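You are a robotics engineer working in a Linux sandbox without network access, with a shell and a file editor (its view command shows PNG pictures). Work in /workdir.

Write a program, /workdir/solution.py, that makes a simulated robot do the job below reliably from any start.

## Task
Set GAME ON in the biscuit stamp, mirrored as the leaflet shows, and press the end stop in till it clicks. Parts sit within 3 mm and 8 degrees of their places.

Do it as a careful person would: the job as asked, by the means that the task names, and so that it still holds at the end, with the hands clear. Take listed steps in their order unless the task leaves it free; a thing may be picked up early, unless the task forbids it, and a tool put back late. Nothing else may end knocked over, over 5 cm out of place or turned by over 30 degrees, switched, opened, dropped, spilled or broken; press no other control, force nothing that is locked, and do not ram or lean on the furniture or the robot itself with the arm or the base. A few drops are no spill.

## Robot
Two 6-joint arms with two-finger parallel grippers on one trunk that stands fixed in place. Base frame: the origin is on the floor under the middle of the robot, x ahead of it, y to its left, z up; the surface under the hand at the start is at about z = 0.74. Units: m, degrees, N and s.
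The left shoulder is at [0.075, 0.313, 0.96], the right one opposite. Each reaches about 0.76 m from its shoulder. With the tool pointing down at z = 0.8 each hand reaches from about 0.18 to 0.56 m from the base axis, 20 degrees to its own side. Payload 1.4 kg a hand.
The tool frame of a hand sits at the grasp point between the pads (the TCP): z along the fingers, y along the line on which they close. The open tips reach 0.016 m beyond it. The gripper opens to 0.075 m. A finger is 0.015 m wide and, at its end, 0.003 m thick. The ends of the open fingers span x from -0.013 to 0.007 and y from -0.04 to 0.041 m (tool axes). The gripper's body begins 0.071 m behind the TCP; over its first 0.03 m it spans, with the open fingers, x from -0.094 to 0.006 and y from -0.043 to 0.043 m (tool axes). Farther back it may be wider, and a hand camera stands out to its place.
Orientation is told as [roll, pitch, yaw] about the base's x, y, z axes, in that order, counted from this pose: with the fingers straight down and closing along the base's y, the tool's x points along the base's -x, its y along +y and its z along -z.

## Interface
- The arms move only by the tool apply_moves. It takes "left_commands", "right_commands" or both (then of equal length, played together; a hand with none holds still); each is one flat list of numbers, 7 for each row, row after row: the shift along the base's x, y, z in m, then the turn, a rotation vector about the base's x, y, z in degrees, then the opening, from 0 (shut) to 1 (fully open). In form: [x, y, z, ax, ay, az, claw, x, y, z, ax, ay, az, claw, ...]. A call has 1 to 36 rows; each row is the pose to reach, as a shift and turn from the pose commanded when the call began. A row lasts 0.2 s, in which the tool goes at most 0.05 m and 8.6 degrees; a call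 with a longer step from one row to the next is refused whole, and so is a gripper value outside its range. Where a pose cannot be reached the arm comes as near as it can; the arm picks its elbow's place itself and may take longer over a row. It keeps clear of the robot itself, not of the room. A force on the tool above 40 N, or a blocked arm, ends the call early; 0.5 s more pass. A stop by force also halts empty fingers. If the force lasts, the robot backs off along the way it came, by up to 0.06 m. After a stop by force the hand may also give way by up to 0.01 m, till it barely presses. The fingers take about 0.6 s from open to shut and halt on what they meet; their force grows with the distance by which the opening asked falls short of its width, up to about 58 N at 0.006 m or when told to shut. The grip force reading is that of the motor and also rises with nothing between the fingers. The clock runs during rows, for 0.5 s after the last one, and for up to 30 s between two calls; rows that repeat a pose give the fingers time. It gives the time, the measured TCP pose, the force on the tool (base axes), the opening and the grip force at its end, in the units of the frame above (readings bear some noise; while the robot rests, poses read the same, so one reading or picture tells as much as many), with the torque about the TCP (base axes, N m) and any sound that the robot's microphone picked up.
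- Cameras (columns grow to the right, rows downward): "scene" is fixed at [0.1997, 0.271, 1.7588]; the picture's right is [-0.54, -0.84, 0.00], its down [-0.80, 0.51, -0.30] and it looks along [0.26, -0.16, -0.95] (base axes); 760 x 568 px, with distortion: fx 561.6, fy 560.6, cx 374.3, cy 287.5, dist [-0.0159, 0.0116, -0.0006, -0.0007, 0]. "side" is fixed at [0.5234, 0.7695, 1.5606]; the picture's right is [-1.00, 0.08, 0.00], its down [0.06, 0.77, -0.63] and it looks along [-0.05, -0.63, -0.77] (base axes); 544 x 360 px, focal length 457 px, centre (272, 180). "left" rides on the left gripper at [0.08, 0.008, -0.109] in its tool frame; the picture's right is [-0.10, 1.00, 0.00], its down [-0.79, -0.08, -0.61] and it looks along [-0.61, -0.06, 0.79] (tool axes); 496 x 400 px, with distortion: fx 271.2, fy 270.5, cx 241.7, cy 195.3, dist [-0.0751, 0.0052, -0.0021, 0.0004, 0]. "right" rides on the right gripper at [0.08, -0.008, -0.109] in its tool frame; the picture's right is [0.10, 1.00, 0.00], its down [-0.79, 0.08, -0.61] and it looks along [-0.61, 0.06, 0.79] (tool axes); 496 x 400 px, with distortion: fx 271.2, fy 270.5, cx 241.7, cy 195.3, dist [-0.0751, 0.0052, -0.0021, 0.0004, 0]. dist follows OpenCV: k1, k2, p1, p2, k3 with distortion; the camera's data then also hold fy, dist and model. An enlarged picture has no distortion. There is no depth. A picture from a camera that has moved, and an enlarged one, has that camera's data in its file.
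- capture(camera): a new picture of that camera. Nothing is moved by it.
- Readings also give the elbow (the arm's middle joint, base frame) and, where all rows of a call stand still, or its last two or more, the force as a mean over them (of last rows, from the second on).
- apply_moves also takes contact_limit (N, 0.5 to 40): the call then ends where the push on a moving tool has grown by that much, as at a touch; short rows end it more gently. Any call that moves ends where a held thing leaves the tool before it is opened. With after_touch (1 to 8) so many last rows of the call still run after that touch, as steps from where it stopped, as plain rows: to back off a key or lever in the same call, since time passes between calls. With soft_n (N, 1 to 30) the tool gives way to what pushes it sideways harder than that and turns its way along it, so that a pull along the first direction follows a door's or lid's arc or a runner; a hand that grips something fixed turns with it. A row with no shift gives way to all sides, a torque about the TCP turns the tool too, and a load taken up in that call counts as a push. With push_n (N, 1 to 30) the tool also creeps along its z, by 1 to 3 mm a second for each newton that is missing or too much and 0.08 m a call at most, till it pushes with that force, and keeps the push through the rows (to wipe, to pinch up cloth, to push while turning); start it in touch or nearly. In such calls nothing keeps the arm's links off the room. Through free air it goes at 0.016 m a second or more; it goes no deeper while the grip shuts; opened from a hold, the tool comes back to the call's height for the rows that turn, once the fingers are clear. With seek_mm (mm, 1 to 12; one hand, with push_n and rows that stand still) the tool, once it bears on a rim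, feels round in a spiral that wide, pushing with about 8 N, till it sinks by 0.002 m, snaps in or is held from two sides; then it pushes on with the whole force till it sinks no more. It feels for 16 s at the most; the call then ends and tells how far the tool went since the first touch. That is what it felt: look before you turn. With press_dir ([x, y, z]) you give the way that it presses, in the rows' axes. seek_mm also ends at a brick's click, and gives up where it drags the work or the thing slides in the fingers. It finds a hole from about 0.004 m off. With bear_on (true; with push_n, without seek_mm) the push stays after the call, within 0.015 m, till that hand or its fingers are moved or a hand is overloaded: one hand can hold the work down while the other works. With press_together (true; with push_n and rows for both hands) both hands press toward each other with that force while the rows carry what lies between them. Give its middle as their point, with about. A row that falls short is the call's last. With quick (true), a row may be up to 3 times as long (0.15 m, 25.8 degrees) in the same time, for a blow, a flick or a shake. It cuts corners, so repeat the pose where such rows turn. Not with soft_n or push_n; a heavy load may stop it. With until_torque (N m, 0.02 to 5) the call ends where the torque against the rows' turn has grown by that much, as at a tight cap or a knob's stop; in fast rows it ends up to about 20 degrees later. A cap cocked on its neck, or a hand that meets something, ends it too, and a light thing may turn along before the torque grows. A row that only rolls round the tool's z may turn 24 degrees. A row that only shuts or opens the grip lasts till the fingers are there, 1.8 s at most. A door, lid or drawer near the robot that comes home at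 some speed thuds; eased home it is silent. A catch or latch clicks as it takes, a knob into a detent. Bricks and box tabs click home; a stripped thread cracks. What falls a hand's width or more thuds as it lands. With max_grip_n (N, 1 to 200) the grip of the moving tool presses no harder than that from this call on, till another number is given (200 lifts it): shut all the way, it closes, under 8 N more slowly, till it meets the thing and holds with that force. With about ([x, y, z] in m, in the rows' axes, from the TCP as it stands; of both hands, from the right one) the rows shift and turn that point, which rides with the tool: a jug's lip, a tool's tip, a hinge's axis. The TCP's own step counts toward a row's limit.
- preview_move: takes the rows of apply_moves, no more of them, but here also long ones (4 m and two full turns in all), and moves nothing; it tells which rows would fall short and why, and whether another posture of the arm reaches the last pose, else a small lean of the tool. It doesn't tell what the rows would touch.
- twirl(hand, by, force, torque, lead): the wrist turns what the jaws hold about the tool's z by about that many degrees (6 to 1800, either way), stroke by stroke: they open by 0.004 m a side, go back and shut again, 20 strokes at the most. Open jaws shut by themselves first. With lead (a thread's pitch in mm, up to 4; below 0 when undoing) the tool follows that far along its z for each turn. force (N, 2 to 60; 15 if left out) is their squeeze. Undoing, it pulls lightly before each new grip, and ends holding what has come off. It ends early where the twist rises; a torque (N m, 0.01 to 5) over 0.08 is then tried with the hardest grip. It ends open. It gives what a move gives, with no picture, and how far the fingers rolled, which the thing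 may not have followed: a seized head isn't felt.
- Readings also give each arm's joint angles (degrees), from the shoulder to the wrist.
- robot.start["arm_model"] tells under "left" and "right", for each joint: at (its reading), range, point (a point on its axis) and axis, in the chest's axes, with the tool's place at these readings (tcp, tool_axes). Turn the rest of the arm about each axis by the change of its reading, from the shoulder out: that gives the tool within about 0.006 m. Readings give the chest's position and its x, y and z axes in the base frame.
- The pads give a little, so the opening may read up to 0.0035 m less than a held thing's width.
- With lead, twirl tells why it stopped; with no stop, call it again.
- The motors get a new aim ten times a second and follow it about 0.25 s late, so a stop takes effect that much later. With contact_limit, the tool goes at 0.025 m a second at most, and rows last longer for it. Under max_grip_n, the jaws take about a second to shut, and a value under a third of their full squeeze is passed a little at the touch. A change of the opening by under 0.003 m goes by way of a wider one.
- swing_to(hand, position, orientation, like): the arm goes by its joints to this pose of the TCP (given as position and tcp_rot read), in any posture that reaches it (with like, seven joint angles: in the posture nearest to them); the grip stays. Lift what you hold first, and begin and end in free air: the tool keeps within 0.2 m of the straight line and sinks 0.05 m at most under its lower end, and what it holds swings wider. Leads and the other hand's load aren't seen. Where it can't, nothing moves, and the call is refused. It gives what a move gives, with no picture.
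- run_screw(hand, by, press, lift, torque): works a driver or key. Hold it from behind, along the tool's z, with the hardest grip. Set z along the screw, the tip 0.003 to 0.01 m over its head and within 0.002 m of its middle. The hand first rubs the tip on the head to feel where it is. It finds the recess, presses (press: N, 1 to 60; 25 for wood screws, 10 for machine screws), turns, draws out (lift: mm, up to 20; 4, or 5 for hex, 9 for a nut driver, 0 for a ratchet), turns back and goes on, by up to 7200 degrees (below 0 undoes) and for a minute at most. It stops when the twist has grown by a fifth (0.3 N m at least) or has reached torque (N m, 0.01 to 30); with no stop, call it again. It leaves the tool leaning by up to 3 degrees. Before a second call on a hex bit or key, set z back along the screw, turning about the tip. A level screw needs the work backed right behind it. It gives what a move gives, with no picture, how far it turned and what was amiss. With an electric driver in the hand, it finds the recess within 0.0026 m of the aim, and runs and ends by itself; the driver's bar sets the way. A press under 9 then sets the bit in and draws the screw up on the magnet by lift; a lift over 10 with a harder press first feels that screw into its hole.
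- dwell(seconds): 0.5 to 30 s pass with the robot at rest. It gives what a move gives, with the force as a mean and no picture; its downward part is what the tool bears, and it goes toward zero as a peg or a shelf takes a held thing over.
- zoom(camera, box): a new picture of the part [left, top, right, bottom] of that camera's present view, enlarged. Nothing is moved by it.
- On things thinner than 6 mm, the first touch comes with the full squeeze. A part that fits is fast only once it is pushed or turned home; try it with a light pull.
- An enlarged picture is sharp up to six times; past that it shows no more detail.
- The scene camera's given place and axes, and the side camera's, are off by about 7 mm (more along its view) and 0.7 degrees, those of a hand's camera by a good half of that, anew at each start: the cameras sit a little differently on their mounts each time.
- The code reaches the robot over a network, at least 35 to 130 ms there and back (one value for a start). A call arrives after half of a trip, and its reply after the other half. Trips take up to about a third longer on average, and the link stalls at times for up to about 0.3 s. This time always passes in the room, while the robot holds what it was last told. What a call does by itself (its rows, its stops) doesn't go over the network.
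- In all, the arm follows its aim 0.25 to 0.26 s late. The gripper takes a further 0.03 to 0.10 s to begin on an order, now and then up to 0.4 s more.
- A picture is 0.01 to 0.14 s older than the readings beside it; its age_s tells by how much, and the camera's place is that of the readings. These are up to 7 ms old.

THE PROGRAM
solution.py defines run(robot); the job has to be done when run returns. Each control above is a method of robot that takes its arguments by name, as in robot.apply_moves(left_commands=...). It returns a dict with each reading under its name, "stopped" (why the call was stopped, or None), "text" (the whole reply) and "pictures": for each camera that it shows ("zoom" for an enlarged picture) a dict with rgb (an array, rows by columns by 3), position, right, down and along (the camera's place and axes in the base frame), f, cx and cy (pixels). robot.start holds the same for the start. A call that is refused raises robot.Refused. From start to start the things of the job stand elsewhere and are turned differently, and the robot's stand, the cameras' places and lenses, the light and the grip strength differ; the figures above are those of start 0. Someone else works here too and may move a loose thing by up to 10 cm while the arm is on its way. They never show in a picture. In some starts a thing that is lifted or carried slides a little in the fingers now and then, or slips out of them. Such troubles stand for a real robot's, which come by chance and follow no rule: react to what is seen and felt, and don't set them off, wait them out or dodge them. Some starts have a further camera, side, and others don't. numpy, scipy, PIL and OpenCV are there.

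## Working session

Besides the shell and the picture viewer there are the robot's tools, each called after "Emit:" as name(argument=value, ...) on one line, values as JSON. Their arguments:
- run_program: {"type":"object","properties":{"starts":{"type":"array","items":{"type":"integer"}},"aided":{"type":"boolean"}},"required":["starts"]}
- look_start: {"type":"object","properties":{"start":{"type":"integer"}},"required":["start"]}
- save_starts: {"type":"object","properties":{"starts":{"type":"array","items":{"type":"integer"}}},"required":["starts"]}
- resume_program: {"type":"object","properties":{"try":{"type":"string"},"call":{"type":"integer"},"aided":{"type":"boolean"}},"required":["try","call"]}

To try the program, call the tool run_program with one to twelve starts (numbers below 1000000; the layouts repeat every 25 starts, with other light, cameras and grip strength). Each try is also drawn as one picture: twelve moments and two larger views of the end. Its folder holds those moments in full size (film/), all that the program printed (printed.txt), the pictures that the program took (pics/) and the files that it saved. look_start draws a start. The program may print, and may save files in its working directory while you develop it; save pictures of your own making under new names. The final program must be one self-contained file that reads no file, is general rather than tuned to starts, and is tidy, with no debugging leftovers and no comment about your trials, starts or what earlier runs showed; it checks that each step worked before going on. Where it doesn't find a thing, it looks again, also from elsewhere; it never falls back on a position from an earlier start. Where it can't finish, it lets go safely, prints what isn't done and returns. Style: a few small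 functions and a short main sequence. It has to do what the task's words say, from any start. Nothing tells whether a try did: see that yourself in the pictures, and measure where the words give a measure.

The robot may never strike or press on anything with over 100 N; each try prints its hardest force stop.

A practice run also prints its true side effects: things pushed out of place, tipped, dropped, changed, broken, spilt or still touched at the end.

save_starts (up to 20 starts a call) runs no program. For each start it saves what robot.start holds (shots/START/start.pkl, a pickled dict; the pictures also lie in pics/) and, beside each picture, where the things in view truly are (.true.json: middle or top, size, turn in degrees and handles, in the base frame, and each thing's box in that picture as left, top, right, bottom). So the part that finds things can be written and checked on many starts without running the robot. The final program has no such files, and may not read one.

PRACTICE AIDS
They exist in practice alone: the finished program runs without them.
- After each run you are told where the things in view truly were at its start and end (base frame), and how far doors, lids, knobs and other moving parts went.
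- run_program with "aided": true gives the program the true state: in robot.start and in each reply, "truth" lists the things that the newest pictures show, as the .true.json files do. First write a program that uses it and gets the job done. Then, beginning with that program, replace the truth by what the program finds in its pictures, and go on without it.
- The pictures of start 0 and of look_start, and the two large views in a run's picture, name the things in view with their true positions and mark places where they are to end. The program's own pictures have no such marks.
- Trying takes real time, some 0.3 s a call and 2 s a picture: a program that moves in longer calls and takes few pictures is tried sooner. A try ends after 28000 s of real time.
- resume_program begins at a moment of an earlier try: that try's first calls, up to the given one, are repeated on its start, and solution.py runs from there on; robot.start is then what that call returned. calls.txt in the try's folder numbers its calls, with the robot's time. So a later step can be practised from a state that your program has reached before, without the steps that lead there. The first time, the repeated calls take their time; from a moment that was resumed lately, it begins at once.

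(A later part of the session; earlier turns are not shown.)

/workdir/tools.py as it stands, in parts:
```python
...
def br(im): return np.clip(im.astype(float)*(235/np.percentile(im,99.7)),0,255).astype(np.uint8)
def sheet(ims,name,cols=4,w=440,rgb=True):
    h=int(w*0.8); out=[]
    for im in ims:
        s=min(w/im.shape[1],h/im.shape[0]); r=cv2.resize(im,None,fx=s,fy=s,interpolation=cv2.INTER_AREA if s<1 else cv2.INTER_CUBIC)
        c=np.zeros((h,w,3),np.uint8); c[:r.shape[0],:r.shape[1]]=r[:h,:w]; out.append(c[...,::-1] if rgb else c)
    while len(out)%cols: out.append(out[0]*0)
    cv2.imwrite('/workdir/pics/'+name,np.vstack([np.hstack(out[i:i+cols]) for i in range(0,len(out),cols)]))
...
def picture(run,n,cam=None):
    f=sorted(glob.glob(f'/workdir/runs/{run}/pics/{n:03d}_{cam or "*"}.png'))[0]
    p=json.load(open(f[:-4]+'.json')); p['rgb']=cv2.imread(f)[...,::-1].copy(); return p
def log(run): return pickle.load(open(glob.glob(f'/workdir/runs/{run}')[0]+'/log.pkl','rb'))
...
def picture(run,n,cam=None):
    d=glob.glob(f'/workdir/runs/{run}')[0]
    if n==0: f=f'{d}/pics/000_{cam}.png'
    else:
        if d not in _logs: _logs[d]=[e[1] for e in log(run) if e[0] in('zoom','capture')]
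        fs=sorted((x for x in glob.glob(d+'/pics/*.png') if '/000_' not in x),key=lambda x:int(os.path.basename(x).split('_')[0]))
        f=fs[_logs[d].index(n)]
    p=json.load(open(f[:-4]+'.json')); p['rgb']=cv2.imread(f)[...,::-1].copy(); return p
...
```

Emit:
run_program(starts=[100,101,102,103,104,105,106,107,108,109,110,111], aided=true)

```text
start 100: the program ran to its end; ended at 1219 s after 637 calls; force stops 0; side effects: none; picture: runs/018_start100/film.png
truly, at the start (base frame, m): biscuit stamp middle [0.551, 0.072, 0.756], turned -96.0 degrees; purple letter tile middle [0.36, 0.064, 0.75], turned -64.0 degrees; blue letter tile middle [0.377, 0.3, 0.75], turned -41.0 degrees; blank tile middle [0.619, 0.424, 0.749], turned 49.0 degrees; green letter tile middle [0.448, 0.109, 0.75], turned -111.0 degrees; pink letter tile middle [0.58, 0.225, 0.754], turned 119.0 degrees; orange letter tile middle [0.463, -0.028, 0.75], turned -179.0 degrees; red letter tile middle [0.369, 0.371, 0.75], turned -130.0 degrees; end stop middle [0.41, -0.108, 0.749], turned 172.0 degrees; teal letter tile middle [0.568, 0.29, 0.754], turned -90.0 degrees; brown letter tile middle [0.52, -0.23, 0.754], turned -96.0 degrees; grey tile tray middle [0.568, 0.29, 0.745], turned -90.0 degrees; cream tile tray middle [0.554, -0.178, 0.745], turned -88.0 degrees
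truly, at the end (base frame, m): biscuit stamp middle [0.543, 0.068, 0.756], turned -100.0 degrees; purple letter tile middle [0.556, 0.14, 0.768], turned -100.0 degrees; blue letter tile middle [0.552, 0.121, 0.768], turned -100.0 degrees; blank tile middle [0.549, 0.101, 0.767], turned 80.0 degrees; green letter tile middle [0.545, 0.081, 0.768], turned -100.0 degrees; pink letter tile middle [0.542, 0.062, 0.768], turned -100.0 degrees; orange letter tile middle [0.538, 0.042, 0.768], turned -100.0 degrees; red letter tile middle [0.535, 0.022, 0.768], turned -100.0 degrees; end stop middle [0.53, -0.002, 0.767], turned -100.0 degrees; brown letter tile middle [0.52, -0.23, 0.754], turned -96.0 degrees; teal letter tile middle [0.568, 0.29, 0.754], turned -90.0 degrees; grey tile tray middle [0.568, 0.29, 0.745], turned -90.0 degrees; cream tile tray middle [0.554, -0.178, 0.745], turned -88.0 degrees
blank: it is not where it was seen
GAME ON is set and the end stop has clicked in.

start 101: the program ran to its end; ended at 1191 s after 575 calls; force stops 0; side effects: none; picture: runs/018_start101/film.png
truly, at the start (base frame, m): biscuit stamp middle [0.408, 0.091, 0.756], turned -180.0 degrees; purple letter tile middle [0.547, -0.309, 0.75], turned 43.0 degrees; blue letter tile middle [0.451, 0.232, 0.75], turned 161.0 degrees; blank tile middle [0.617, 0.29, 0.753], turned 133.0 degrees; green letter tile middle [0.544, -0.056, 0.75], turned -107.0 degrees; pink letter tile middle [0.353, 0.157, 0.75], turned 152.0 degrees; orange letter tile middle [0.415, -0.181, 0.75], turned -68.0 degrees; red letter tile middle [0.528, 0.226, 0.754], turned 156.0 degrees; end stop middle [0.671, -0.304, 0.749], turned -84.0 degrees; brown letter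 tile middle [0.519, -0.22, 0.754], turned -98.0 degrees; cream tile tray middle [0.555, -0.17, 0.745], turned -90.0 degrees; teal letter tile middle [0.555, 0.3, 0.754], turned -90.0 degrees; grey tile tray middle [0.555, 0.3, 0.745], turned -90.0 degrees
truly, at the end (base frame, m): biscuit stamp middle [0.408, 0.09, 0.756], turned -179.0 degrees; purple letter tile middle [0.481, 0.092, 0.768], turned 1.0 degrees; blue letter tile middle [0.461, 0.091, 0.768], turned -179.0 degrees; blank tile middle [0.441, 0.091, 0.767], turned 1.0 degrees; green letter tile middle [0.421, 0.09, 0.768], turned -179.0 degrees; pink letter tile middle [0.401, 0.091, 0.768], turned -179.0 degrees; orange letter tile middle [0.381, 0.09, 0.768], turned -179.0 degrees; red letter tile middle [0.361, 0.09, 0.768], turned -179.0 degrees; end stop middle [0.337, 0.089, 0.767], turned 0.0 degrees; brown letter tile middle [0.519, -0.22, 0.754], turned -98.0 degrees; teal letter tile middle [0.555, 0.3, 0.754], turned -90.0 degrees; grey tile tray middle [0.555, 0.3, 0.745], turned -90.0 degrees; cream tile tray middle [0.555, -0.17, 0.745], turned -90.0 degrees
GAME ON is set and the end stop has clicked in.

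start 102: the program ran to its end; ended at 1208 s after 622 calls; force stops 0; side effects: none; picture: runs/018_start102/film.png
truly, at the start (base frame, m): biscuit stamp middle [0.446, 0.098, 0.756], turned -2.0 degrees; purple letter tile middle [0.455, -0.037, 0.75], turned -157.0 degrees; blue letter tile middle [0.539, -0.022, 0.75], turned 27.0 degrees; blank tile middle [0.571, 0.175, 0.749], turned -38.0 degrees; green letter tile middle [0.473, 0.019, 0.75], turned -138.0 degrees; pink letter tile middle [0.621, 0.362, 0.75], turned -157.0 degrees; orange letter tile middle [0.404, -0.099, 0.75], turned 90.0 degrees; red letter tile middle [0.351, 0.295, 0.75], turned 0.0 degrees; end stop middle [0.44, -0.149, 0.753], turned 9.0 degrees; brown letter tile middle [0.469, -0.22, 0.754], turned -98.0 degrees; cream tile tray middle [0.505, -0.17, 0.745], turned -90.0 degrees; teal letter tile middle [0.5, 0.306, 0.754], turned -93.0 degrees; grey tile tray middle [0.5, 0.306, 0.745], turned -93.0 degrees
truly, at the end (base frame, m): biscuit stamp middle [0.444, 0.099, 0.756], turned -1.0 degrees; purple letter tile middle [0.371, 0.1, 0.768], turned 179.0 degrees; blue letter tile middle [0.391, 0.1, 0.768], turned -1.0 degrees; blank tile middle [0.411, 0.099, 0.767], turned -1.0 degrees; green letter tile middle [0.431, 0.099, 0.768], turned -1.0 degrees; pink letter tile middle [0.451, 0.099, 0.768], turned -1.0 degrees; orange letter tile middle [0.471, 0.098, 0.768], turned -1.0 degrees; red letter tile middle [0.491, 0.097, 0.768], turned -1.0 degrees; end stop middle [0.515, 0.097, 0.767], turned 0.0 degrees; brown letter tile middle [0.469, -0.22, 0.754], turned -98.0 degrees; teal letter tile middle [0.5, 0.306, 0.754], turned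 -93.0 degrees; grey tile tray middle [0.5, 0.306, 0.745], turned -93.0 degrees; cream tile tray middle [0.505, -0.17, 0.745], turned -90.0 degrees
GAME ON is set and the end stop has clicked in.

start 103: the program ran to its end; ended at 1110 s after 567 calls; force stops 0; side effects: none; picture: runs/018_start103/film.png
truly, at the start (base frame, m): biscuit stamp middle [0.496, -0.004, 0.756], turned -95.0 degrees; purple letter tile middle [0.647, -0.26, 0.75], turned 135.0 degrees; blue letter tile middle [0.482, 0.191, 0.754], turned -43.0 degrees; blank tile middle [0.423, 0.108, 0.749], turned 82.0 degrees; green letter tile middle [0.566, -0.014, 0.75], turned -174.0 degrees; pink letter tile middle [0.409, -0.047, 0.75], turned 6.0 degrees; orange letter tile middle [0.467, -0.226, 0.754], turned 67.0 degrees; red letter tile middle [0.488, 0.318, 0.754], turned 89.0 degrees; end stop middle [0.393, 0.01, 0.749], turned -178.0 degrees; teal letter tile middle [0.485, 0.252, 0.754], turned -87.0 degrees; grey tile tray middle [0.485, 0.252, 0.745], turned -87.0 degrees; brown letter tile middle [0.468, -0.271, 0.754], turned -96.0 degrees; cream tile tray middle [0.502, -0.22, 0.745], turned -88.0 degrees; stamp leaflet middle [0.729, 0.108, 0.873], turned -89.0 degrees
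truly, at the end (base frame, m): biscuit stamp middle [0.496, -0.003, 0.756], turned -95.0 degrees; purple letter tile middle [0.502, 0.07, 0.768], turned 85.0 degrees; blue letter tile middle [0.501, 0.05, 0.768], turned -95.0 degrees; blank tile middle [0.499, 0.03, 0.767], turned 85.0 degrees; green letter tile middle [0.497, 0.01, 0.768], turned -95.0 degrees; pink letter tile middle [0.495, -0.01, 0.768], turned -95.0 degrees; orange letter tile middle [0.494, -0.03, 0.768], turned -95.0 degrees; red letter tile middle [0.492, -0.05, 0.768], turned -95.0 degrees; end stop middle [0.49, -0.074, 0.767], turned -95.0 degrees; brown letter tile middle [0.468, -0.271, 0.754], turned -96.0 degrees; teal letter tile middle [0.485, 0.252, 0.754], turned -87.0 degrees; grey tile tray middle [0.485, 0.252, 0.745], turned -87.0 degrees; cream tile tray middle [0.502, -0.22, 0.745], turned -88.0 degrees
GAME ON is set and the end stop has clicked in.

start 104: the program ran to its end; ended at 1088 s after 574 calls; force stops 0; side effects: none; picture: runs/018_start104/film.png
truly, at the start (base frame, m): biscuit stamp middle [0.46, -0.051, 0.756], turned -93.0 degrees; purple letter tile middle [0.543, -0.128, 0.75], turned -87.0 degrees; blue letter tile middle [0.377, -0.109, 0.75], turned 97.0 degrees; blank tile middle [0.456, 0.24, 0.753], turned -30.0 degrees; green letter tile middle [0.593, -0.107, 0.75], turned -106.0 degrees; pink letter tile middle [0.45, 0.084, 0.75], turned 173.0 degrees; orange letter tile middle [0.369, 0.005, 0.75], turned 9.0 degrees; red letter tile middle [0.371, 0.196, 0.75], turned 52.0 degrees; end stop middle [0.463, -0.248, 0.753], turned -64.0 degrees; brown letter tile middle [0.469, -0.32, 0.754], turned -98.0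 degrees; cream tile tray middle [0.505, -0.27, 0.745], turned -90.0 degrees; teal letter tile middle [0.511, 0.212, 0.754], turned -91.0 degrees; grey tile tray middle [0.511, 0.212, 0.745], turned -91.0 degrees
truly, at the end (base frame, m): biscuit stamp middle [0.46, -0.051, 0.756], turned -93.0 degrees; purple letter tile middle [0.463, 0.022, 0.768], turned -93.0 degrees; blue letter tile middle [0.462, 0.002, 0.768], turned 87.0 degrees; blank tile middle [0.461, -0.018, 0.767], turned -93.0 degrees; green letter tile middle [0.461, -0.038, 0.768], turned -93.0 degrees; pink letter tile middle [0.459, -0.058, 0.768], turned -93.0 degrees; orange letter tile middle [0.458, -0.078, 0.768], turned -93.0 degrees; red letter tile middle [0.457, -0.098, 0.768], turned -93.0 degrees; end stop middle [0.456, -0.122, 0.767], turned 87.0 degrees; brown letter tile middle [0.469, -0.32, 0.754], turned -98.0 degrees; cream tile tray middle [0.505, -0.27, 0.745], turned -90.0 degrees; teal letter tile middle [0.511, 0.212, 0.754], turned -91.0 degrees; grey tile tray middle [0.511, 0.212, 0.745], turned -91.0 degrees
GAME ON is set and the end stop has clicked in.

start 105: the program ran to its end; ended at 1303 s after 648 calls; force stops 0; side effects: none; picture: runs/018_start105/film.png
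truly, at the start (base frame, m): biscuit stamp middle [0.48, -0.058, 0.756], turned 177.0 degrees; purple letter tile middle [0.592, -0.293, 0.754], turned 142.0 degrees; blue letter tile middle [0.334, 0.238, 0.75], turned -4.0 degrees; blank tile middle [0.574, 0.237, 0.753], turned -95.0 degrees; green letter tile middle [0.659, 0.012, 0.75], turned -155.0 degrees; pink letter tile middle [0.599, 0.04, 0.75], turned -176.0 degrees; orange letter tile middle [0.535, -0.265, 0.754], turned 51.0 degrees; red letter tile middle [0.452, 0.309, 0.75], turned 159.0 degrees; end stop middle [0.613, -0.242, 0.753], turned -166.0 degrees; brown letter tile middle [0.521, -0.329, 0.754], turned -90.0 degrees; cream tile tray middle [0.551, -0.275, 0.745], turned -82.0 degrees; teal letter tile middle [0.555, 0.2, 0.754], turned -90.0 degrees; grey tile tray middle [0.555, 0.2, 0.745], turned -90.0 degrees; folded blue t-shirt middle [0.542, 0.721, 0.771], turned -89.0 degrees; folded navy t-shirt middle [0.545, 0.725, 0.75], turned -91.0 degrees
truly, at the end (base frame, m): biscuit stamp middle [0.481, -0.058, 0.756], turned 177.0 degrees; purple letter tile middle [0.554, -0.062, 0.768], turned 177.0 degrees; blue letter tile middle [0.534, -0.061, 0.768], turned 176.0 degrees; blank tile middle [0.514, -0.06, 0.767], turned 176.0 degrees; green letter tile middle [0.494, -0.058, 0.768], turned 176.0 degrees; pink letter tile middle [0.474, -0.057, 0.768], turned 176.0 degrees; orange letter tile middle [0.454, -0.056, 0.768], turned 176.0 degrees; red letter tile middle [0.434, -0.055, 0.768], turned 176.0 degrees; end stop middle [0.41, -0.054, 0.767], turned 177.0 degrees; brown letter tile middle [0.521, -0.329, 0.754], turned -90.0 degrees; cream tile tray middle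 [0.551, -0.275, 0.745], turned -82.0 degrees; teal letter tile middle [0.555, 0.2, 0.754], turned -90.0 degrees; grey tile tray middle [0.555, 0.2, 0.745], turned -90.0 degrees
O: it is not where it was seen
stop: it was not gripped squarely
GAME ON is set and the end stop has clicked in.

start 106: the program ran to its end; ended at 1301 s after 606 calls; force stops 0; side effects: none; picture: runs/018_start106/film.png
truly, at the start (base frame, m): biscuit stamp middle [0.491, -0.082, 0.756], turned 157.0 degrees; purple letter tile middle [0.571, 0.03, 0.75], turned -172.0 degrees; blue letter tile middle [0.572, 0.203, 0.754], turned 7.0 degrees; blank tile middle [0.34, 0.163, 0.749], turned 23.0 degrees; green letter tile middle [0.453, -0.246, 0.754], turned -13.0 degrees; pink letter tile middle [0.447, 0.31, 0.75], turned 105.0 degrees; orange letter tile middle [0.47, -0.406, 0.75], turned 106.0 degrees; red letter tile middle [0.501, 0.016, 0.75], turned -157.0 degrees; end stop middle [0.387, 0.055, 0.749], turned 121.0 degrees; brown letter tile middle [0.469, -0.32, 0.754], turned -98.0 degrees; cream tile tray middle [0.505, -0.27, 0.745], turned -90.0 degrees; teal letter tile middle [0.505, 0.2, 0.754], turned -90.0 degrees; grey tile tray middle [0.505, 0.2, 0.745], turned -90.0 degrees; folded blue t-shirt middle [0.492, 0.721, 0.771], turned -89.0 degrees; folded navy t-shirt middle [0.495, 0.725, 0.75], turned -91.0 degrees
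truly, at the end (base frame, m): biscuit stamp middle [0.491, -0.082, 0.756], turned 156.0 degrees; purple letter tile middle [0.558, -0.111, 0.768], turned 156.0 degrees; blue letter tile middle [0.54, -0.103, 0.768], turned -24.0 degrees; blank tile middle [0.522, -0.095, 0.767], turned -24.0 degrees; green letter tile middle [0.503, -0.087, 0.768], turned 156.0 degrees; pink letter tile middle [0.485, -0.079, 0.768], turned 156.0 degrees; orange letter tile middle [0.466, -0.072, 0.768], turned 156.0 degrees; red letter tile middle [0.448, -0.063, 0.768], turned 156.0 degrees; end stop middle [0.426, -0.053, 0.767], turned -24.0 degrees; brown letter tile middle [0.469, -0.32, 0.754], turned -98.0 degrees; cream tile tray middle [0.505, -0.27, 0.745], turned -90.0 degrees; teal letter tile middle [0.505, 0.2, 0.754], turned -90.0 degrees; grey tile tray middle [0.505, 0.2, 0.745], turned -90.0 degrees
A: the right arm stopped: stopped in row 36 (right hand): the held thing left the tool; the commanded pose is now the measured one
G: a pose is out of reach
GAME ON is set and the end stop has clicked in.

start 107: the program ran to its end; ended at 1304 s after 617 calls; force stops 0; side effects: none; picture: runs/018_start107/film.png
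truly, at the start (base frame, m): biscuit stamp middle [0.556, -0.006, 0.756], turned -172.0 degrees; purple letter tile middle [0.525, 0.178, 0.75], turned -22.0 degrees; blue letter tile middle [0.393, 0.246, 0.75], turned -158.0 degrees; blank tile middle [0.623, 0.152, 0.749], turned -114.0 degrees; green letter tile middle [0.564, -0.299, 0.75], turned -3.0 degrees; pink letter tile middle [0.416, 0.363, 0.75], turned 149.0 degrees; orange letter tile middle [0.422, -0.082, 0.75], turned -1.0 degrees; red letter tile middle [0.438, 0.287, 0.75], turned 169.0 degrees; end stop middle [0.564, -0.105, 0.753], turned -133.0 degrees; brown letter tile middle [0.519, -0.22, 0.754], turned -98.0 degrees; teal letter tile middle [0.557, 0.31, 0.754], turned -90.0 degrees; grey tile tray middle [0.557, 0.31, 0.745], turned -90.0 degrees; cream tile tray middle [0.555, -0.17, 0.745], turned -90.0 degrees
truly, at the end (base frame, m): biscuit stamp middle [0.551, -0.007, 0.756], turned -172.0 degrees; purple letter tile middle [0.624, 0.004, 0.768], turned 8.0 degrees; blue letter tile middle [0.604, 0.001, 0.768], turned -172.0 degrees; blank tile middle [0.584, -0.003, 0.767], turned -172.0 degrees; green letter tile middle [0.564, -0.005, 0.768], turned -172.0 degrees; pink letter tile middle [0.544, -0.008, 0.768], turned -172.0 degrees; orange letter tile middle [0.525, -0.011, 0.768], turned -172.0 degrees; red letter tile middle [0.505, -0.013, 0.768], turned -172.0 degrees; end stop middle [0.481, -0.017, 0.767], turned -172.0 degrees; brown letter tile middle [0.519, -0.22, 0.754], turned -98.0 degrees; teal letter tile middle [0.557, 0.31, 0.754], turned -90.0 degrees; grey tile tray middle [0.557, 0.31, 0.745], turned -90.0 degrees; cream tile tray middle [0.555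, -0.17, 0.745], turned -90.0 degrees
blank: the stamp is not where it was seen
GAME ON is set and the end stop has clicked in.

start 108: the program ran to its end; ended at 1133 s after 576 calls; force stops 0; side effects: none; picture: runs/018_start108/film.png
truly, at the start (base frame, m): biscuit stamp middle [0.362, 0.077, 0.756], turned -24.0 degrees; purple letter tile middle [0.408, -0.022, 0.75], turned -14.0 degrees; blue letter tile middle [0.554, 0.438, 0.75], turned -170.0 degrees; blank tile middle [0.596, 0.303, 0.753], turned 165.0 degrees; green letter tile middle [0.524, -0.302, 0.75], turned -176.0 degrees; pink letter tile middle [0.378, 0.405, 0.75], turned 6.0 degrees; orange letter tile middle [0.58, 0.008, 0.75], turned 36.0 degrees; red letter tile middle [0.454, 0.438, 0.75], turned 141.0 degrees; end stop middle [0.536, 0.115, 0.749], turned 167.0 degrees; brown letter tile middle [0.469, -0.22, 0.754], turned -98.0 degrees; teal letter tile middle [0.529, 0.296, 0.754], turned -95.0 degrees; grey tile tray middle [0.529, 0.296, 0.745], turned -95.0 degrees; cream tile tray middle [0.505, -0.17, 0.745], turned -90.0 degrees
truly, at the end (base frame, m): biscuit stamp middle [0.36, 0.077, 0.756], turned -24.0 degrees; purple letter tile middle [0.293, 0.108, 0.768], turned -24.0 degrees; blue letter tile middle [0.312, 0.1, 0.768], turned 156.0 degrees; blank tile middle [0.33, 0.091, 0.767], turned 156.0 degrees; green letter tile middle [0.348, 0.083, 0.768], turned -24.0 degrees; pink letter tile middle [0.366, 0.075, 0.768], turned -24.0 degrees; orange letter tile middle [0.385, 0.067, 0.768], turned -24.0 degrees; red letter tile middle [0.403, 0.058, 0.768], turned -24.0 degrees; end stop middle [0.425, 0.048, 0.767],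 turned 155.0 degrees; brown letter tile middle [0.469, -0.22, 0.754], turned -98.0 degrees; teal letter tile middle [0.529, 0.296, 0.754], turned -95.0 degrees; grey tile tray middle [0.529, 0.296, 0.745], turned -95.0 degrees; cream tile tray middle [0.505, -0.17, 0.745], turned -90.0 degrees
GAME ON is set and the end stop has clicked in.

start 109: the program ran to its end; ended at 1215 s after 593 calls; force stops 0; side effects: none; picture: runs/018_start109/film.png
truly, at the start (base frame, m): biscuit stamp middle [0.493, 0.106, 0.756], turned -88.0 degrees; purple letter tile middle [0.59, -0.244, 0.75], turned 133.0 degrees; blue letter tile middle [0.36, 0.411, 0.75], turned 156.0 degrees; blank tile middle [0.614, 0.141, 0.749], turned 0.0 degrees; green letter tile middle [0.494, -0.053, 0.754], turned -170.0 degrees; pink letter tile middle [0.601, 0.084, 0.75], turned -99.0 degrees; orange letter tile middle [0.606, -0.106, 0.75], turned -172.0 degrees; red letter tile middle [0.339, 0.223, 0.75], turned -137.0 degrees; end stop middle [0.413, 0.014, 0.749], turned -75.0 degrees; teal letter tile middle [0.503, 0.367, 0.754], turned -86.0 degrees; grey tile tray middle [0.503, 0.367, 0.745], turned -86.0 degrees; brown letter tile middle [0.469, -0.17, 0.754], turned -98.0 degrees; cream tile tray middle [0.505, -0.12, 0.745], turned -90.0 degrees
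truly, at the end (base frame, m): biscuit stamp middle [0.49, 0.106, 0.756], turned -90.0 degrees; purple letter tile middle [0.489, 0.179, 0.768], turned 90.0 degrees; blue letter tile middle [0.49, 0.159, 0.768], turned 90.0 degrees; blank tile middle [0.49, 0.139, 0.767], turned -90.0 degrees; green letter tile middle [0.49, 0.119, 0.768], turned -90.0 degrees; pink letter tile middle [0.49, 0.099, 0.768], turned -90.0 degrees; orange letter tile middle [0.49, 0.079, 0.768], turned -90.0 degrees; red letter tile middle [0.49, 0.059, 0.768], turned -90.0 degrees; end stop middle [0.49, 0.035, 0.767], turned -90.0 degrees; brown letter tile middle [0.468, -0.17, 0.754], turned -98.0 degrees; teal letter tile middle [0.503, 0.367, 0.754], turned -86.0 degrees; grey tile tray middle [0.503, 0.367, 0.745], turned -86.0 degrees; cream tile tray middle [0.504, -0.12, 0.745], turned -90.0 degrees
A: it has moved in the fingers
A: the stamp is not where it was seen
GAME ON is set and the end stop has clicked in.

start 110: the program ran to its end; ended at 1278 s after 625 calls; force stops 0; side effects: none; picture: runs/018_start110/film.png
truly, at the start (base frame, m): biscuit stamp middle [0.374, 0.003, 0.756], turned 161.0 degrees; purple letter tile middle [0.453, -0.218, 0.754], turned 98.0 degrees; blue letter tile middle [0.584, 0.063, 0.75], turned 139.0 degrees; blank tile middle [0.421, 0.384, 0.749], turned -155.0 degrees; green letter tile middle [0.517, -0.342, 0.75], turned 167.0 degrees; pink letter tile middle [0.53, 0.046, 0.75], turned 90.0 degrees; orange letter tile middle [0.511, -0.18, 0.754], turned 167.0 degrees; red letter tile middle [0.372, 0.282, 0.75], turned -45.0 degrees; end stop middle [0.381, -0.109, 0.749], turned -88.0 degrees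; brown letter tile middle [0.475, -0.265, 0.754], turned -98.0 degrees; cream tile tray middle [0.511, -0.215, 0.745], turned -90.0 degrees; teal letter tile middle [0.506, 0.241, 0.754], turned -88.0 degrees; grey tile tray middle [0.506, 0.241, 0.745], turned -88.0 degrees; folded blue t-shirt middle [0.492, 0.771, 0.771], turned -89.0 degrees
truly, at the end (base frame, m): biscuit stamp middle [0.371, 0.004, 0.756], turned 161.0 degrees; purple letter tile middle [0.44, -0.02, 0.768], turned -19.0 degrees; blue letter tile middle [0.422, -0.013, 0.768], turned 161.0 degrees; blank tile middle [0.403, -0.007, 0.767], turned 161.0 degrees; green letter tile middle [0.384, 0.0, 0.768], turned 161.0 degrees; pink letter tile middle [0.365, 0.007, 0.768], turned 161.0 degrees; orange letter tile middle [0.346, 0.013, 0.768], turned 161.0 degrees; red letter tile middle [0.327, 0.019, 0.768], turned 161.0 degrees; end stop middle [0.304, 0.027, 0.767], turned -17.0 degrees; brown letter tile middle [0.475, -0.265, 0.754], turned -98.0 degrees; teal letter tile middle [0.506, 0.241, 0.754], turned -88.0 degrees; grey tile tray middle [0.506, 0.241, 0.745], turned -88.0 degrees; cream tile tray middle [0.511, -0.215, 0.745], turned -90.0 degrees
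O: something may have been moved
stop: it cannot reach the bay as it is held
stop: it cannot reach the bay as it is held
GAME ON is set and the end stop has clicked in.

start 111: the program ran to its end; ended at 3320 s after 1361 calls; force stops 0; side effects: none; picture: runs/018_start111/film.png
truly, at the start (base frame, m): biscuit stamp middle [0.436, -0.046, 0.756], turned -177.0 degrees; purple letter tile middle [0.495, -0.411, 0.75], turned -12.0 degrees; blue letter tile middle [0.494, 0.079, 0.75], turned -110.0 degrees; blank tile middle [0.312, 0.137, 0.749], turned -87.0 degrees; green letter tile middle [0.356, -0.213, 0.75], turned 175.0 degrees; pink letter tile middle [0.315, 0.023, 0.75], turned -94.0 degrees; orange letter tile middle [0.579, -0.017, 0.75], turned -42.0 degrees; red letter tile middle [0.493, 0.275, 0.754], turned 66.0 degrees; end stop middle [0.552, -0.283, 0.753], turned 119.0 degrees; brown letter tile middle [0.469, -0.32, 0.754], turned -98.0 degrees; cream tile tray middle [0.505, -0.27, 0.745], turned -90.0 degrees; teal letter tile middle [0.509, 0.208, 0.754], turned -87.0 degrees; grey tile tray middle [0.509, 0.208, 0.745], turned -87.0 degrees
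truly, at the end (base frame, m): biscuit stamp middle [0.434, -0.044, 0.756], turned -178.0 degrees; purple letter tile middle [0.508, -0.041, 0.768], turned -178.0 degrees; blue letter tile middle [0.488, -0.042, 0.768], turned 2.0 degrees; blank tile middle [0.468, -0.042, 0.767], turned -178.0 degrees; green letter tile middle [0.448, -0.043, 0.768], turned -178.0 degrees; pink letter tile middle [0.428, -0.045, 0.768], turned -178.0 degrees; orange letter tile middle [0.408, -0.045, 0.768], turned -178.0 degrees; red letter tile middle [0.388, -0.046, 0.768], turned -178.0 degrees; end stop middle [0.364, -0.046, 0.767], turned -179.0 degrees; brown letter tile middle [0.469, -0.32, 0.754], turned -98.0 degrees; cream tile tray middle [0.505, -0.27, 0.745], turned -90.0 degrees; teal letter tile middle [0.509, 0.208, 0.754], turned -87.0 degrees; grey tile tray middle [0.509, 0.208, 0.745], turned -87.0 degrees
blank: it is not where it was seen
M: something may have been moved
M: something may have been moved
A: something may have been moved
A: something may have been moved
A: something may have been moved
A: something may have been moved
GAME ON is set and the end stop has clicked in.
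```

```bash
cd /workdir && python3 lg.py 018_start111 calibrate survey plan SETBACK | cut -c1-160
```

```text
3 calibrate left 0.84 [4.6 1.9 -0.9]
7 calibrate right 0.80 [3.5 -4.8 -8.4]
37 survey N <436.3 -48.8 748.4|1.2 0.4 -177.4> <498.3 -412.9 738.1|-0.9 1.2 165.6> [21]
37 plan N 2.64 right <-0.0 -4.0 28.3|180.0 30.0 -90.0> 0.00 <365.0 -51.6 768.3|-1.2 -0.4 2.6> True
68 survey N <449.1 -46.9 740.0|-0.2 0.1 -178.3> <378.4 -49.0 756.8|-0.2 0.3 -178.0> [22]
101 survey N <449.2 -46.9 740.0|-0.2 0.1 -178.3> <522.9 -44.3 757.1|-0.1 0.2 -178.0> [22]
105 survey O <449.2 -46.9 740.0|-0.2 0.1 -178.3> <509.3 78.1 739.1|-0.4 -0.0 68.9> [21]
105 plan O 0.26 left <0.5 -0.0 26.4|180.0 5.0 -0.0> 0.00 <378.0 -49.1 760.4|-0.2 0.1 -178.3> True
145 survey O <449.2 -47.0 740.0|-0.2 0.1 -178.2> <378.7 -49.6 756.8|-0.0 0.3 -178.2> [20]
177 survey O <449.2 -46.9 740.0|-0.2 0.1 -178.2> <502.9 -45.0 757.0|-0.2 0.2 -178.0> [21]
181 survey blank <449.2 -46.9 740.0|-0.2 0.1 -178.2> <328.0 138.5 739.4|-0.2 -0.1 92.0> [19]
181 plan blank 0.25 left <0.9 -0.0 27.6|180.0 10.0 -0.0> 0.00 <378.0 -49.2 760.4|-0.2 0.1 -178.2> True
184 SETBACK blank it is not where it was seen
191 survey blank <449.2 -46.9 740.0|-0.2 0.1 -178.2> <316.7 86.3 739.0|-0.2 -0.2 89.3> [20]
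191 plan blank 0.08 right <-1.0 0.0 26.6|180.0 5.0 180.0> 0.00 <378.0 -49.2 760.4|0.2 -0.1 1.8> True
230 survey blank <449.2 -46.9 740.0|-0.3 0.1 -178.2> <378.6 -48.8 756.9|-0.3 0.1 -178.3> [19]
263 survey blank <449.2 -46.9 740.0|-0.3 0.1 -178.2> <482.4 -45.3 757.0|-0.2 0.0 -177.9> [20]
270 survey E <449.2 -46.9 740.0|-0.3 0.1 -178.2> <365.7 -213.2 738.5|-0.1 0.3 174.4> [19]
270 plan E 0.02 right <-1.1 0.0 26.6|180.0 -0.0 -0.0> 0.00 <378.0 -49.2 760.4|-0.3 0.1 -178.2> True
304 survey E <449.2 -46.8 740.0|-0.3 0.1 -178.2> <379.1 -48.7 756.9|-0.1 0.2 -178.1> [19]
332 survey E <449.2 -46.9 740.0|-0.3 0.0 -178.2> <462.4 -45.7 756.9|-0.4 0.2 -178.2> [19]
337 survey M <439.7 -21.9 740.0|0.1 0.2 -177.1> <318.4 45.2 738.6|0.3 0.1 -93.7> [20]
337 plan M 3.66 right <-1.0 -0.3 26.8|180.0 -0.0 15.0> 0.26 <290.0 -30.0 740.0|0.0 -0.0 -120.0> False
340 SETBACK M something may have been moved
348 survey M <439.6 -21.8 740.0|0.1 0.2 -177.1> <318.5 45.1 738.5|0.5 0.1 -93.7> [20]
348 plan M 4.66 right <-0.3 -0.1 27.1|180.0 -0.0 15.0> 0.26 <290.0 -30.0 740.0|0.0 -0.0 -120.0> False
374 survey M <439.6 -21.8 740.0|0.1 0.2 -177.1> <285.2 -34.3 737.4|0.2 0.2 -98.7> [20]
374 plan M 4.25 right <0.3 0.1 26.7|180.0 -0.0 15.0> 0.26 <330.0 30.0 740.0|0.0 -0.0 180.0> False
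400 survey M <439.6 -21.8 740.0|0.1 0.2 -177.1> <319.4 26.3 738.5|0.0 0.3 -158.6> [19]
400 plan M 0.05 right <-1.0 0.0 26.3|180.0 -0.0 -0.0> 0.00 <368.5 -25.3 760.3|0.1 0.2 -177.1> True
412 SETBACK M something may have been moved
418 survey M <439.6 -21.8 740.0|0.1 0.2 -177.1> <0.0 0.0 0.0|0.0 -0.0 0.0> [20]
418 plan M 1.16 right <0.5 0.1 24.9|180.0 -0.1 0.0> 0.00 <368.5 -25.3 760.3|0.1 0.2 -177.1> True
441 survey M <439.6 -21.7 740.0|0.2 0.2 -177.2> <368.5 -26.5 756.8|0.0 0.3 -176.2> [19]
473 survey M <439.7 -21.7 740.0|0.1 0.2 -177.1> <434.0 -23.9 757.0|-0.1 0.4 -176.9> [19]
479 survey A <439.7 -21.7 740.0|0.1 0.2 -177.2> <584.8 5.4 739.1|0.4 -0.3 -41.2> [19]
479 plan A 13.18 left <-7.8 -0.0 25.7|180.0 50.0 180.0> 0.00 <370.0 100.0 740.0|0.0 -0.0 -80.0> False
482 SETBACK A something may have been moved
490 survey A <439.7 -21.7 740.0|0.1 0.2 -177.1> <584.8 5.5 739.1|0.4 -0.3 -41.2> [19]
490 plan A 6.41 left <-4.2 1.1 25.8|180.0 35.0 165.0> -0.26 <370.0 100.0 740.0|0.0 -0.0 60.0> False
520 survey A <439.7 -21.7 740.0|0.1 0.2 -177.2> <357.0 114.8 738.2|-0.1 -0.2 46.5> [20]
520 plan A 2.22 right <-0.0 -0.0 27.3|180.0 5.0 90.0> 0.00 <368.5 -25.2 760.3|0.1 0.2 -177.2> True
523 SETBACK A something may have been moved
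531 survey A <439.7 -21.7 740.0|0.1 0.2 -177.1> <357.2 114.1 737.8|-0.2 -0.3 46.7> [19]
531 plan A 2.71 left <0.0 0.9 27.6|180.0 10.0 90.0> 0.00 <330.0 30.0 740.0|0.0 -0.0 40.0> False
534 SETBACK A something may have been moved
542 survey A <439.7 -21.7 740.0|0.1 0.2 -177.1> <357.3 114.0 737.8|-0.2 -0.3 46.8> [19]
542 plan A 2.87 right <-0.0 -2.1 26.7|180.0 15.0 -90.0> 0.00 <330.0 30.0 740.0|0.0 -0.0 40.0> False
576 survey A <439.7 -21.7 740.0|0.1 0.2 -177.1> <330.5 33.9 738.0|-0.2 -0.1 42.7> [18]
576 plan A 0.09 left <-0.4 0.0 27.5|180.0 5.0 -0.0> 0.00 <368.5 -25.2 760.3|0.1 0.2 -177.1> True
591 SETBACK A something may have been moved
611 survey A <438.1 -52.2 744.4|0.5 0.6 -177.0> <0.0 0.0 0.0|0.0 -0.0 0.0> [18]
611 plan A 1.26 left <-1.4 -0.1 27.7|-179.8 4.4 0.3> 0.00 <366.8 -55.8 764.2|0.5 0.6 -177.0> True
631 survey A <449.2 -46.8 740.0|-0.4 -0.0 -178.2> <377.0 -49.6 756.9|-0.1 0.2 -178.3> [18]
657 survey A <449.2 -46.8 740.0|-0.3 0.0 -178.2> <422.5 -47.2 756.9|-0.3 0.1 -178.2> [17]
660 survey G <449.2 -46.8 740.0|-0.4 0.0 -178.2> <512.2 275.6 741.6|-0.4 -0.1 64.8> [16]
660 plan G 2.32 left <1.9 0.0 26.3|180.0 -0.0 180.0> 0.00 <330.0 30.0 740.0|0.0 -0.0 -140.0> False
692 survey G <439.7 -21.7 740.0|0.1 0.2 -177.1> <330.7 24.0 737.7|0.2 0.1 -139.9> [19]
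692 plan G 0.32 right <-0.0 -1.5 25.6|180.0 -0.0 90.0> 0.00 <368.5 -25.3 760.3|0.1 0.2 -177.1> True
727 survey G <439.6 -21.7 740.0|0.2 0.2 -177.1> <369.1 -26.9 756.7|-0.1 0.3 -177.1> [19]
755 survey G <439.7 -21.7 740.0|0.1 0.2 -177.1> <393.7 -25.7 756.8|-0.1 0.4 -176.9> [18]
783 survey stop <439.7 -21.7 740.0|0.1 0.2 -177.1> <547.2 -280.7 738.0|-0.5 -0.3 115.6> [17]
783 plan stop 1.44 right <4.0 -0.0 27.2|180.0 25.0 -0.0> 0.00 <368.5 -25.3 760.3|0.1 0.2 -177.1> True
820 survey stop <439.6 -21.4 740.0|0.1 0.2 -177.0> <369.6 -29.0 756.8|-0.0 0.2 -177.3> [18]
820 plan stop 1.79 right <3.0 -0.0 26.9|180.0 25.0 -0.0> 0.00 <368.4 -25.1 760.2|0.1 0.2 -177.0> True
864 survey stop <439.6 -21.3 740.0|0.1 0.2 -177.2> <370.2 -29.0 756.7|-0.0 0.3 -178.4> [18]
864 plan stop 1.81 right <3.5 -0.0 27.0|180.0 25.0 -0.0> 0.00 <368.4 -24.8 760.2|0.1 0.2 -177.2> True
904 survey stop <439.1 -21.2 740.0|-0.0 0.3 -177.0> <369.3 -29.2 756.7|-0.1 0.3 -177.1> [17]
904 plan stop 1.31 right <1.8 -0.0 28.6|180.0 20.0 -0.0> 0.00 <367.9 -24.9 760.2|-0.0 0.3 -177.0> True
943 survey stop <438.4 -21.0 740.0|0.0 0.2 -177.1> <368.9 -28.9 756.7|-0.1 0.3 -178.3> [18]
943 plan stop 1.81 right <3.3 -0.0 27.4|180.0 25.0 -0.0> 0.00 <367.2 -24.6 760.2|0.0 0.2 -177.1> True
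980 survey stop <438.2 -20.7 740.0|0.1 0.3 -177.4> <368.7 -27.9 756.7|-0.0 0.3 -175.8> [18]
980 plan stop 1.32 right <3.2 -0.0 28.4|180.0 20.0 -0.0> 0.00 <367.0 -23.8 760.2|0.1 0.3 -177.4> True
1017 survey stop <437.7 -20.5 740.0|0.0 0.3 -177.4> <368.0 -27.7 756.7|-0.1 0.3 -177.5> [18]
1017 plan stop 1.31 right <3.9 -0.0 27.7|180.0 20.0 -0.0> 0.00 <366.5 -23.8 760.2|0.0 0.3 -177.4> True
1055 survey stop <437.6 -20.6 740.0|0.1 0.2 -177.4> <368.3 -28.1 756.7|-0.1 0.3 -178.7> [16]
1055 plan stop 1.81 right <3.6 -0.0 27.4|180.0 25.0 -0.0> 0.00 <366.4 -23.9 760.2|0.1 0.2 -177.4> True
1093 survey stop <437.6 -20.6 740.0|0.1 0.3 -177.3> <367.8 -28.1 756.7|-0.1 0.3 -179.5> [17]
1093 plan stop 1.32 right <3.1 -0.0 26.8|180.0 20.0 -0.0> 0.00 <366.4 -23.9 760.2|0.1 0.3 -177.3> True
1128 survey stop <437.6 -20.4 740.0|0.0 0.3 -177.4> <367.7 -27.9 756.7|-0.1 0.3 -177.8> [17]
1128 plan stop 1.31 right <3.2 -0.0 28.7|180.0 20.0 -0.0> 0.00 <366.4 -23.7 760.2|0.0 0.3 -177.4> True
1164 survey stop <437.5 -20.2 740.0|0.1 0.3 -177.6> <368.0 -27.1 756.7|-0.1 0.3 -177.5> [18]
1164 plan stop 1.32 right <2.2 -0.0 29.0|180.0 20.0 -0.0> 0.00 <366.3 -23.1 760.2|0.1 0.3 -177.6> True
1202 survey stop <437.6 -19.8 740.0|0.2 0.2 -178.1> <367.6 -26.3 756.7|0.1 0.3 -178.1> [17]
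1202 plan stop 1.32 right <2.4 -0.0 27.3|180.0 20.0 -0.0> 0.00 <366.3 -22.1 760.2|0.2 0.2 -178.1> True
1240 survey stop <437.5 -19.6 740.0|0.1 0.3 -178.0> <367.5 -26.4 756.7|-0.0 0.3 179.4> [18]
1240 plan stop 1.32 right <3.7 -0.0 27.5|180.0 20.0 -0.0> 0.00 <366.2 -22.0 760.2|0.1 0.3 -178.0> True
1276 survey stop <437.0 -20.1 740.0|0.1 0.3 -177.8> <366.9 -26.9 756.7|-0.1 0.3 -178.6> [17]
1276 plan stop 1.32 right <2.8 -0.0 28.0|180.0 20.0 -0.0> 0.00 <365.7 -22.7 760.2|0.1 0.3 -177.8> True
1311 survey stop <436.8 -19.8 740.0|0.1 0.3 -177.9> <366.8 -26.4 756.7|0.0 0.3 -177.9> [18]
1311 plan stop 1.32 right <2.2 -0.0 26.7|180.0 20.0 -0.0> 0.00 <365.6 -22.4 760.2|0.1 0.3 -177.9> True
   1348 r t=3282 rows=3 cmd=[-0.0 -1.8 -0.0] p=[361.8 -40.4 784.9] F=[-1.6 -0.8 3.3] gap=17.4  snap
1361 survey stop <437.4 -19.3 740.0|0.1 0.3 -177.8> <367.0 -23.4 756.6|-0.1 0.3 -179.2> [18]
```

```bash
cd /workdir && python3 lg.py 018_start111 8 40 stamp tile survey fallen| cut -c1-160; python3 lg.py 018_start111 328 338 stamp tile survey fallen| cut -c1-160;  python3 lg.py 018_start111 810 822 stamp tile survey fallen off| cut -c1-160; python3 lg.py 018_start111 stamp | grep scene | awk '{printf "%s %s %s; ", $1,$4,$5}'; python3 -c "
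from tools import *
L=log('018_start111')
c=[(e[1],e[2]['camera']) for e in L if e[0]=='capture']; print(c[:4])
z=[e[1] for e in L if e[0]=='zoom' and e[2]['camera']=='scene']
sheet([picture('018_start111',c[0][0])['rgb'],br(picture('018_start111',z[0])['rgb']),br(picture('018_start111',[x for x in z if x>332][0])['rgb']),br(picture('018_start111',820)['rgb'])],'a.png',2,760)"
```

```text
10 stamp scene [0.15 0.09] [-0.11 -0.08]
12 stamp side [0.40 0.52] [-0.33 0.03]
15 stamp left [0.14 0.14] [0.02 0.01]
18 stamp left [0.41 0.49] [0.27 -0.26]
21 stamp left [0.65 0.83] [-0.45 0.49]
27 tile right N 0.73 <501.0 -414.1 739.7|-0.3 0.2 165.6>
27 fallen right N 0.34 <506.7 -390.1 750.1|172.9 86.9 74.3>
30 tile right N 0.40 <718.0 -212.0 740.0|0.0 -0.0 0.0>
30 fallen right N 0.39 <724.3 -219.2 748.1|171.2 89.0 -110.1>
33 tile right N 0.40 <710.0 -206.0 740.0|0.0 -0.0 0.0>
33 fallen right N 0.58 <719.4 -213.6 746.1|98.6 89.7 -179.6>
36 tile right N 1.71 <498.3 -412.9 738.1|-0.9 1.2 165.6>
37 survey N <436.3 -48.8 748.4|1.2 0.4 -177.4> <498.3 -412.9 738.1|-0.9 1.2 165.6> [21]
331 stamp scene [0.73] [-0.06]
332 tile scene E 1.62 <462.4 -45.7 756.9|-0.4 0.2 -178.2>
332 survey E <449.2 -46.9 740.0|-0.3 0.0 -178.2> <462.4 -45.7 756.9|-0.4 0.2 -178.2> [19]
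334 stamp scene [0.73] [-0.06]
336 stamp side [0.91] [-0.21]
337 tile side M 1.85 <318.4 45.2 738.6|0.3 0.1 -93.7>
337 survey M <439.7 -21.9 740.0|0.1 0.2 -177.1> <318.4 45.2 738.6|0.3 0.1 -93.7> [20]
816 stamp scene [0.10] [0.09]
817 stamp scene [0.09] [0.11]
819 stamp side [0.92] [0.19]
820 tile side stop 2.16 <369.6 -29.0 756.8|-0.0 0.2 -177.3>
820 survey stop <439.6 -21.4 740.0|0.1 0.2 -177.0> <369.6 -29.0 756.8|-0.0 0.2 -177.3> [18]
820 off stop [-0.8 4.0 0.1 -0.1 0.0 -0.3]
10 [0.15 0.09]; 66 [0.60] [0.79]; 67 [0.13] [0.12]; 99 [0.61] [0.03]; 100 [0.09] [-0.08]; 103 [0.61] [0.03]; 104 [0.13] [-0.07]; 143 [0.65] [0.42]; 144 [0.08] [0.11]; 175 [0.65] [-0.09]; 176 [0.09] [0.12]; 179 [0.65] [-0.08]; 180 [0.08] [-0.08]; 188 [0.64] [-0.09]; 189 [0.08] [-0.08]; 228 [0.69] [0.40]; 229 [0.09] [-0.09]; 261 [0.69] [-0.12]; 262 [0.08] [0.11]; 265 [0.69] [-0.12]; 266 [0.09] [-0.09]; 303 [0.74] [0.40]; 331 [0.73] [-0.06]; 334 [0.73] [-0.06]; 344 [0.09] [-0.10]; 345 [0.09] [-0.09]; 370 [0.09] [-0.11]; 371 [0.08] [-0.08]; 396 [0.09] [-0.10]; 397 [0.09] [0.11]; 415 [0.09] [-0.10]; 416 [0.09] [0.11]; 437 [0.10] [-0.13]; 438 [0.30] [0.12]; 469 [0.09] [-0.09]; 470 [0.16] [0.13]; 475 [0.09] [-0.09]; 476 [0.08] [-0.08]; 486 [0.09] [-0.10]; 487 [0.09] [0.11]; 516 [0.09] [-0.10]; 517 [0.09] [-0.08]; 527 [0.09] [-0.10]; 528 [0.09] [0.11]; 538 [0.09] [-0.10]; 539 [0.08] [-0.09]; 572 [0.09] [-0.08]; 573 [0.08] [0.11]; 594 [0.09] [-0.16]; 595 [0.29] [0.12]; 630 [0.81] [0.49]; 656 [0.79] [0.52]; 659 [0.79] [0.52]; 685 [0.79] [0.52]; 723 [0.12] [0.09]; 724 [0.17] [-0.08]; 751 [0.11] [0.28]; 752 [0.17] [-0.07]; 757 [0.11] [0.28]; 758 [0.17] [-0.07]; 816 [0.10] [0.09]; 817 [0.09] [0.11]; 860 [0.11] [0.25]; 861 [0.09] [0.11]; 900 [0.08] [0.25]; 901 [0.09] [0.11]; 939 [0.09] [0.25]; 940 [0.09] [0.10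]; 976 [0.11] [0.17]; 977 [0.09] [-0.09]; 1013 [0.13] [0.12]; 1014 [0.09] [0.11]; 1051 [0.13] [0.24]; 1052 [0.10] [0.11]; 1089 [0.14] [0.24]; 1090 [0.09] [0.10]; 1124 [0.14] [0.12]; 1125 [0.09] [-0.09]; 1160 [0.14] [0.15]; 1161 [0.10] [-0.09]; 1198 [0.13] [0.22]; 1199 [0.08] [0.10]; 1236 [0.13] [0.17]; 1237 [0.09] [-0.08]; 1272 [0.13] [0.19]; 1273 [0.09] [-0.09]; 1307 [0.14] [0.19]; 1308 [0.08] [-0.09]; 1357 [0.14] [0.18]; 1358 [0.09] [0.11]; [(9, 'scene'), (11, 'side'), (14, 'left'), (17, 'left')]
```

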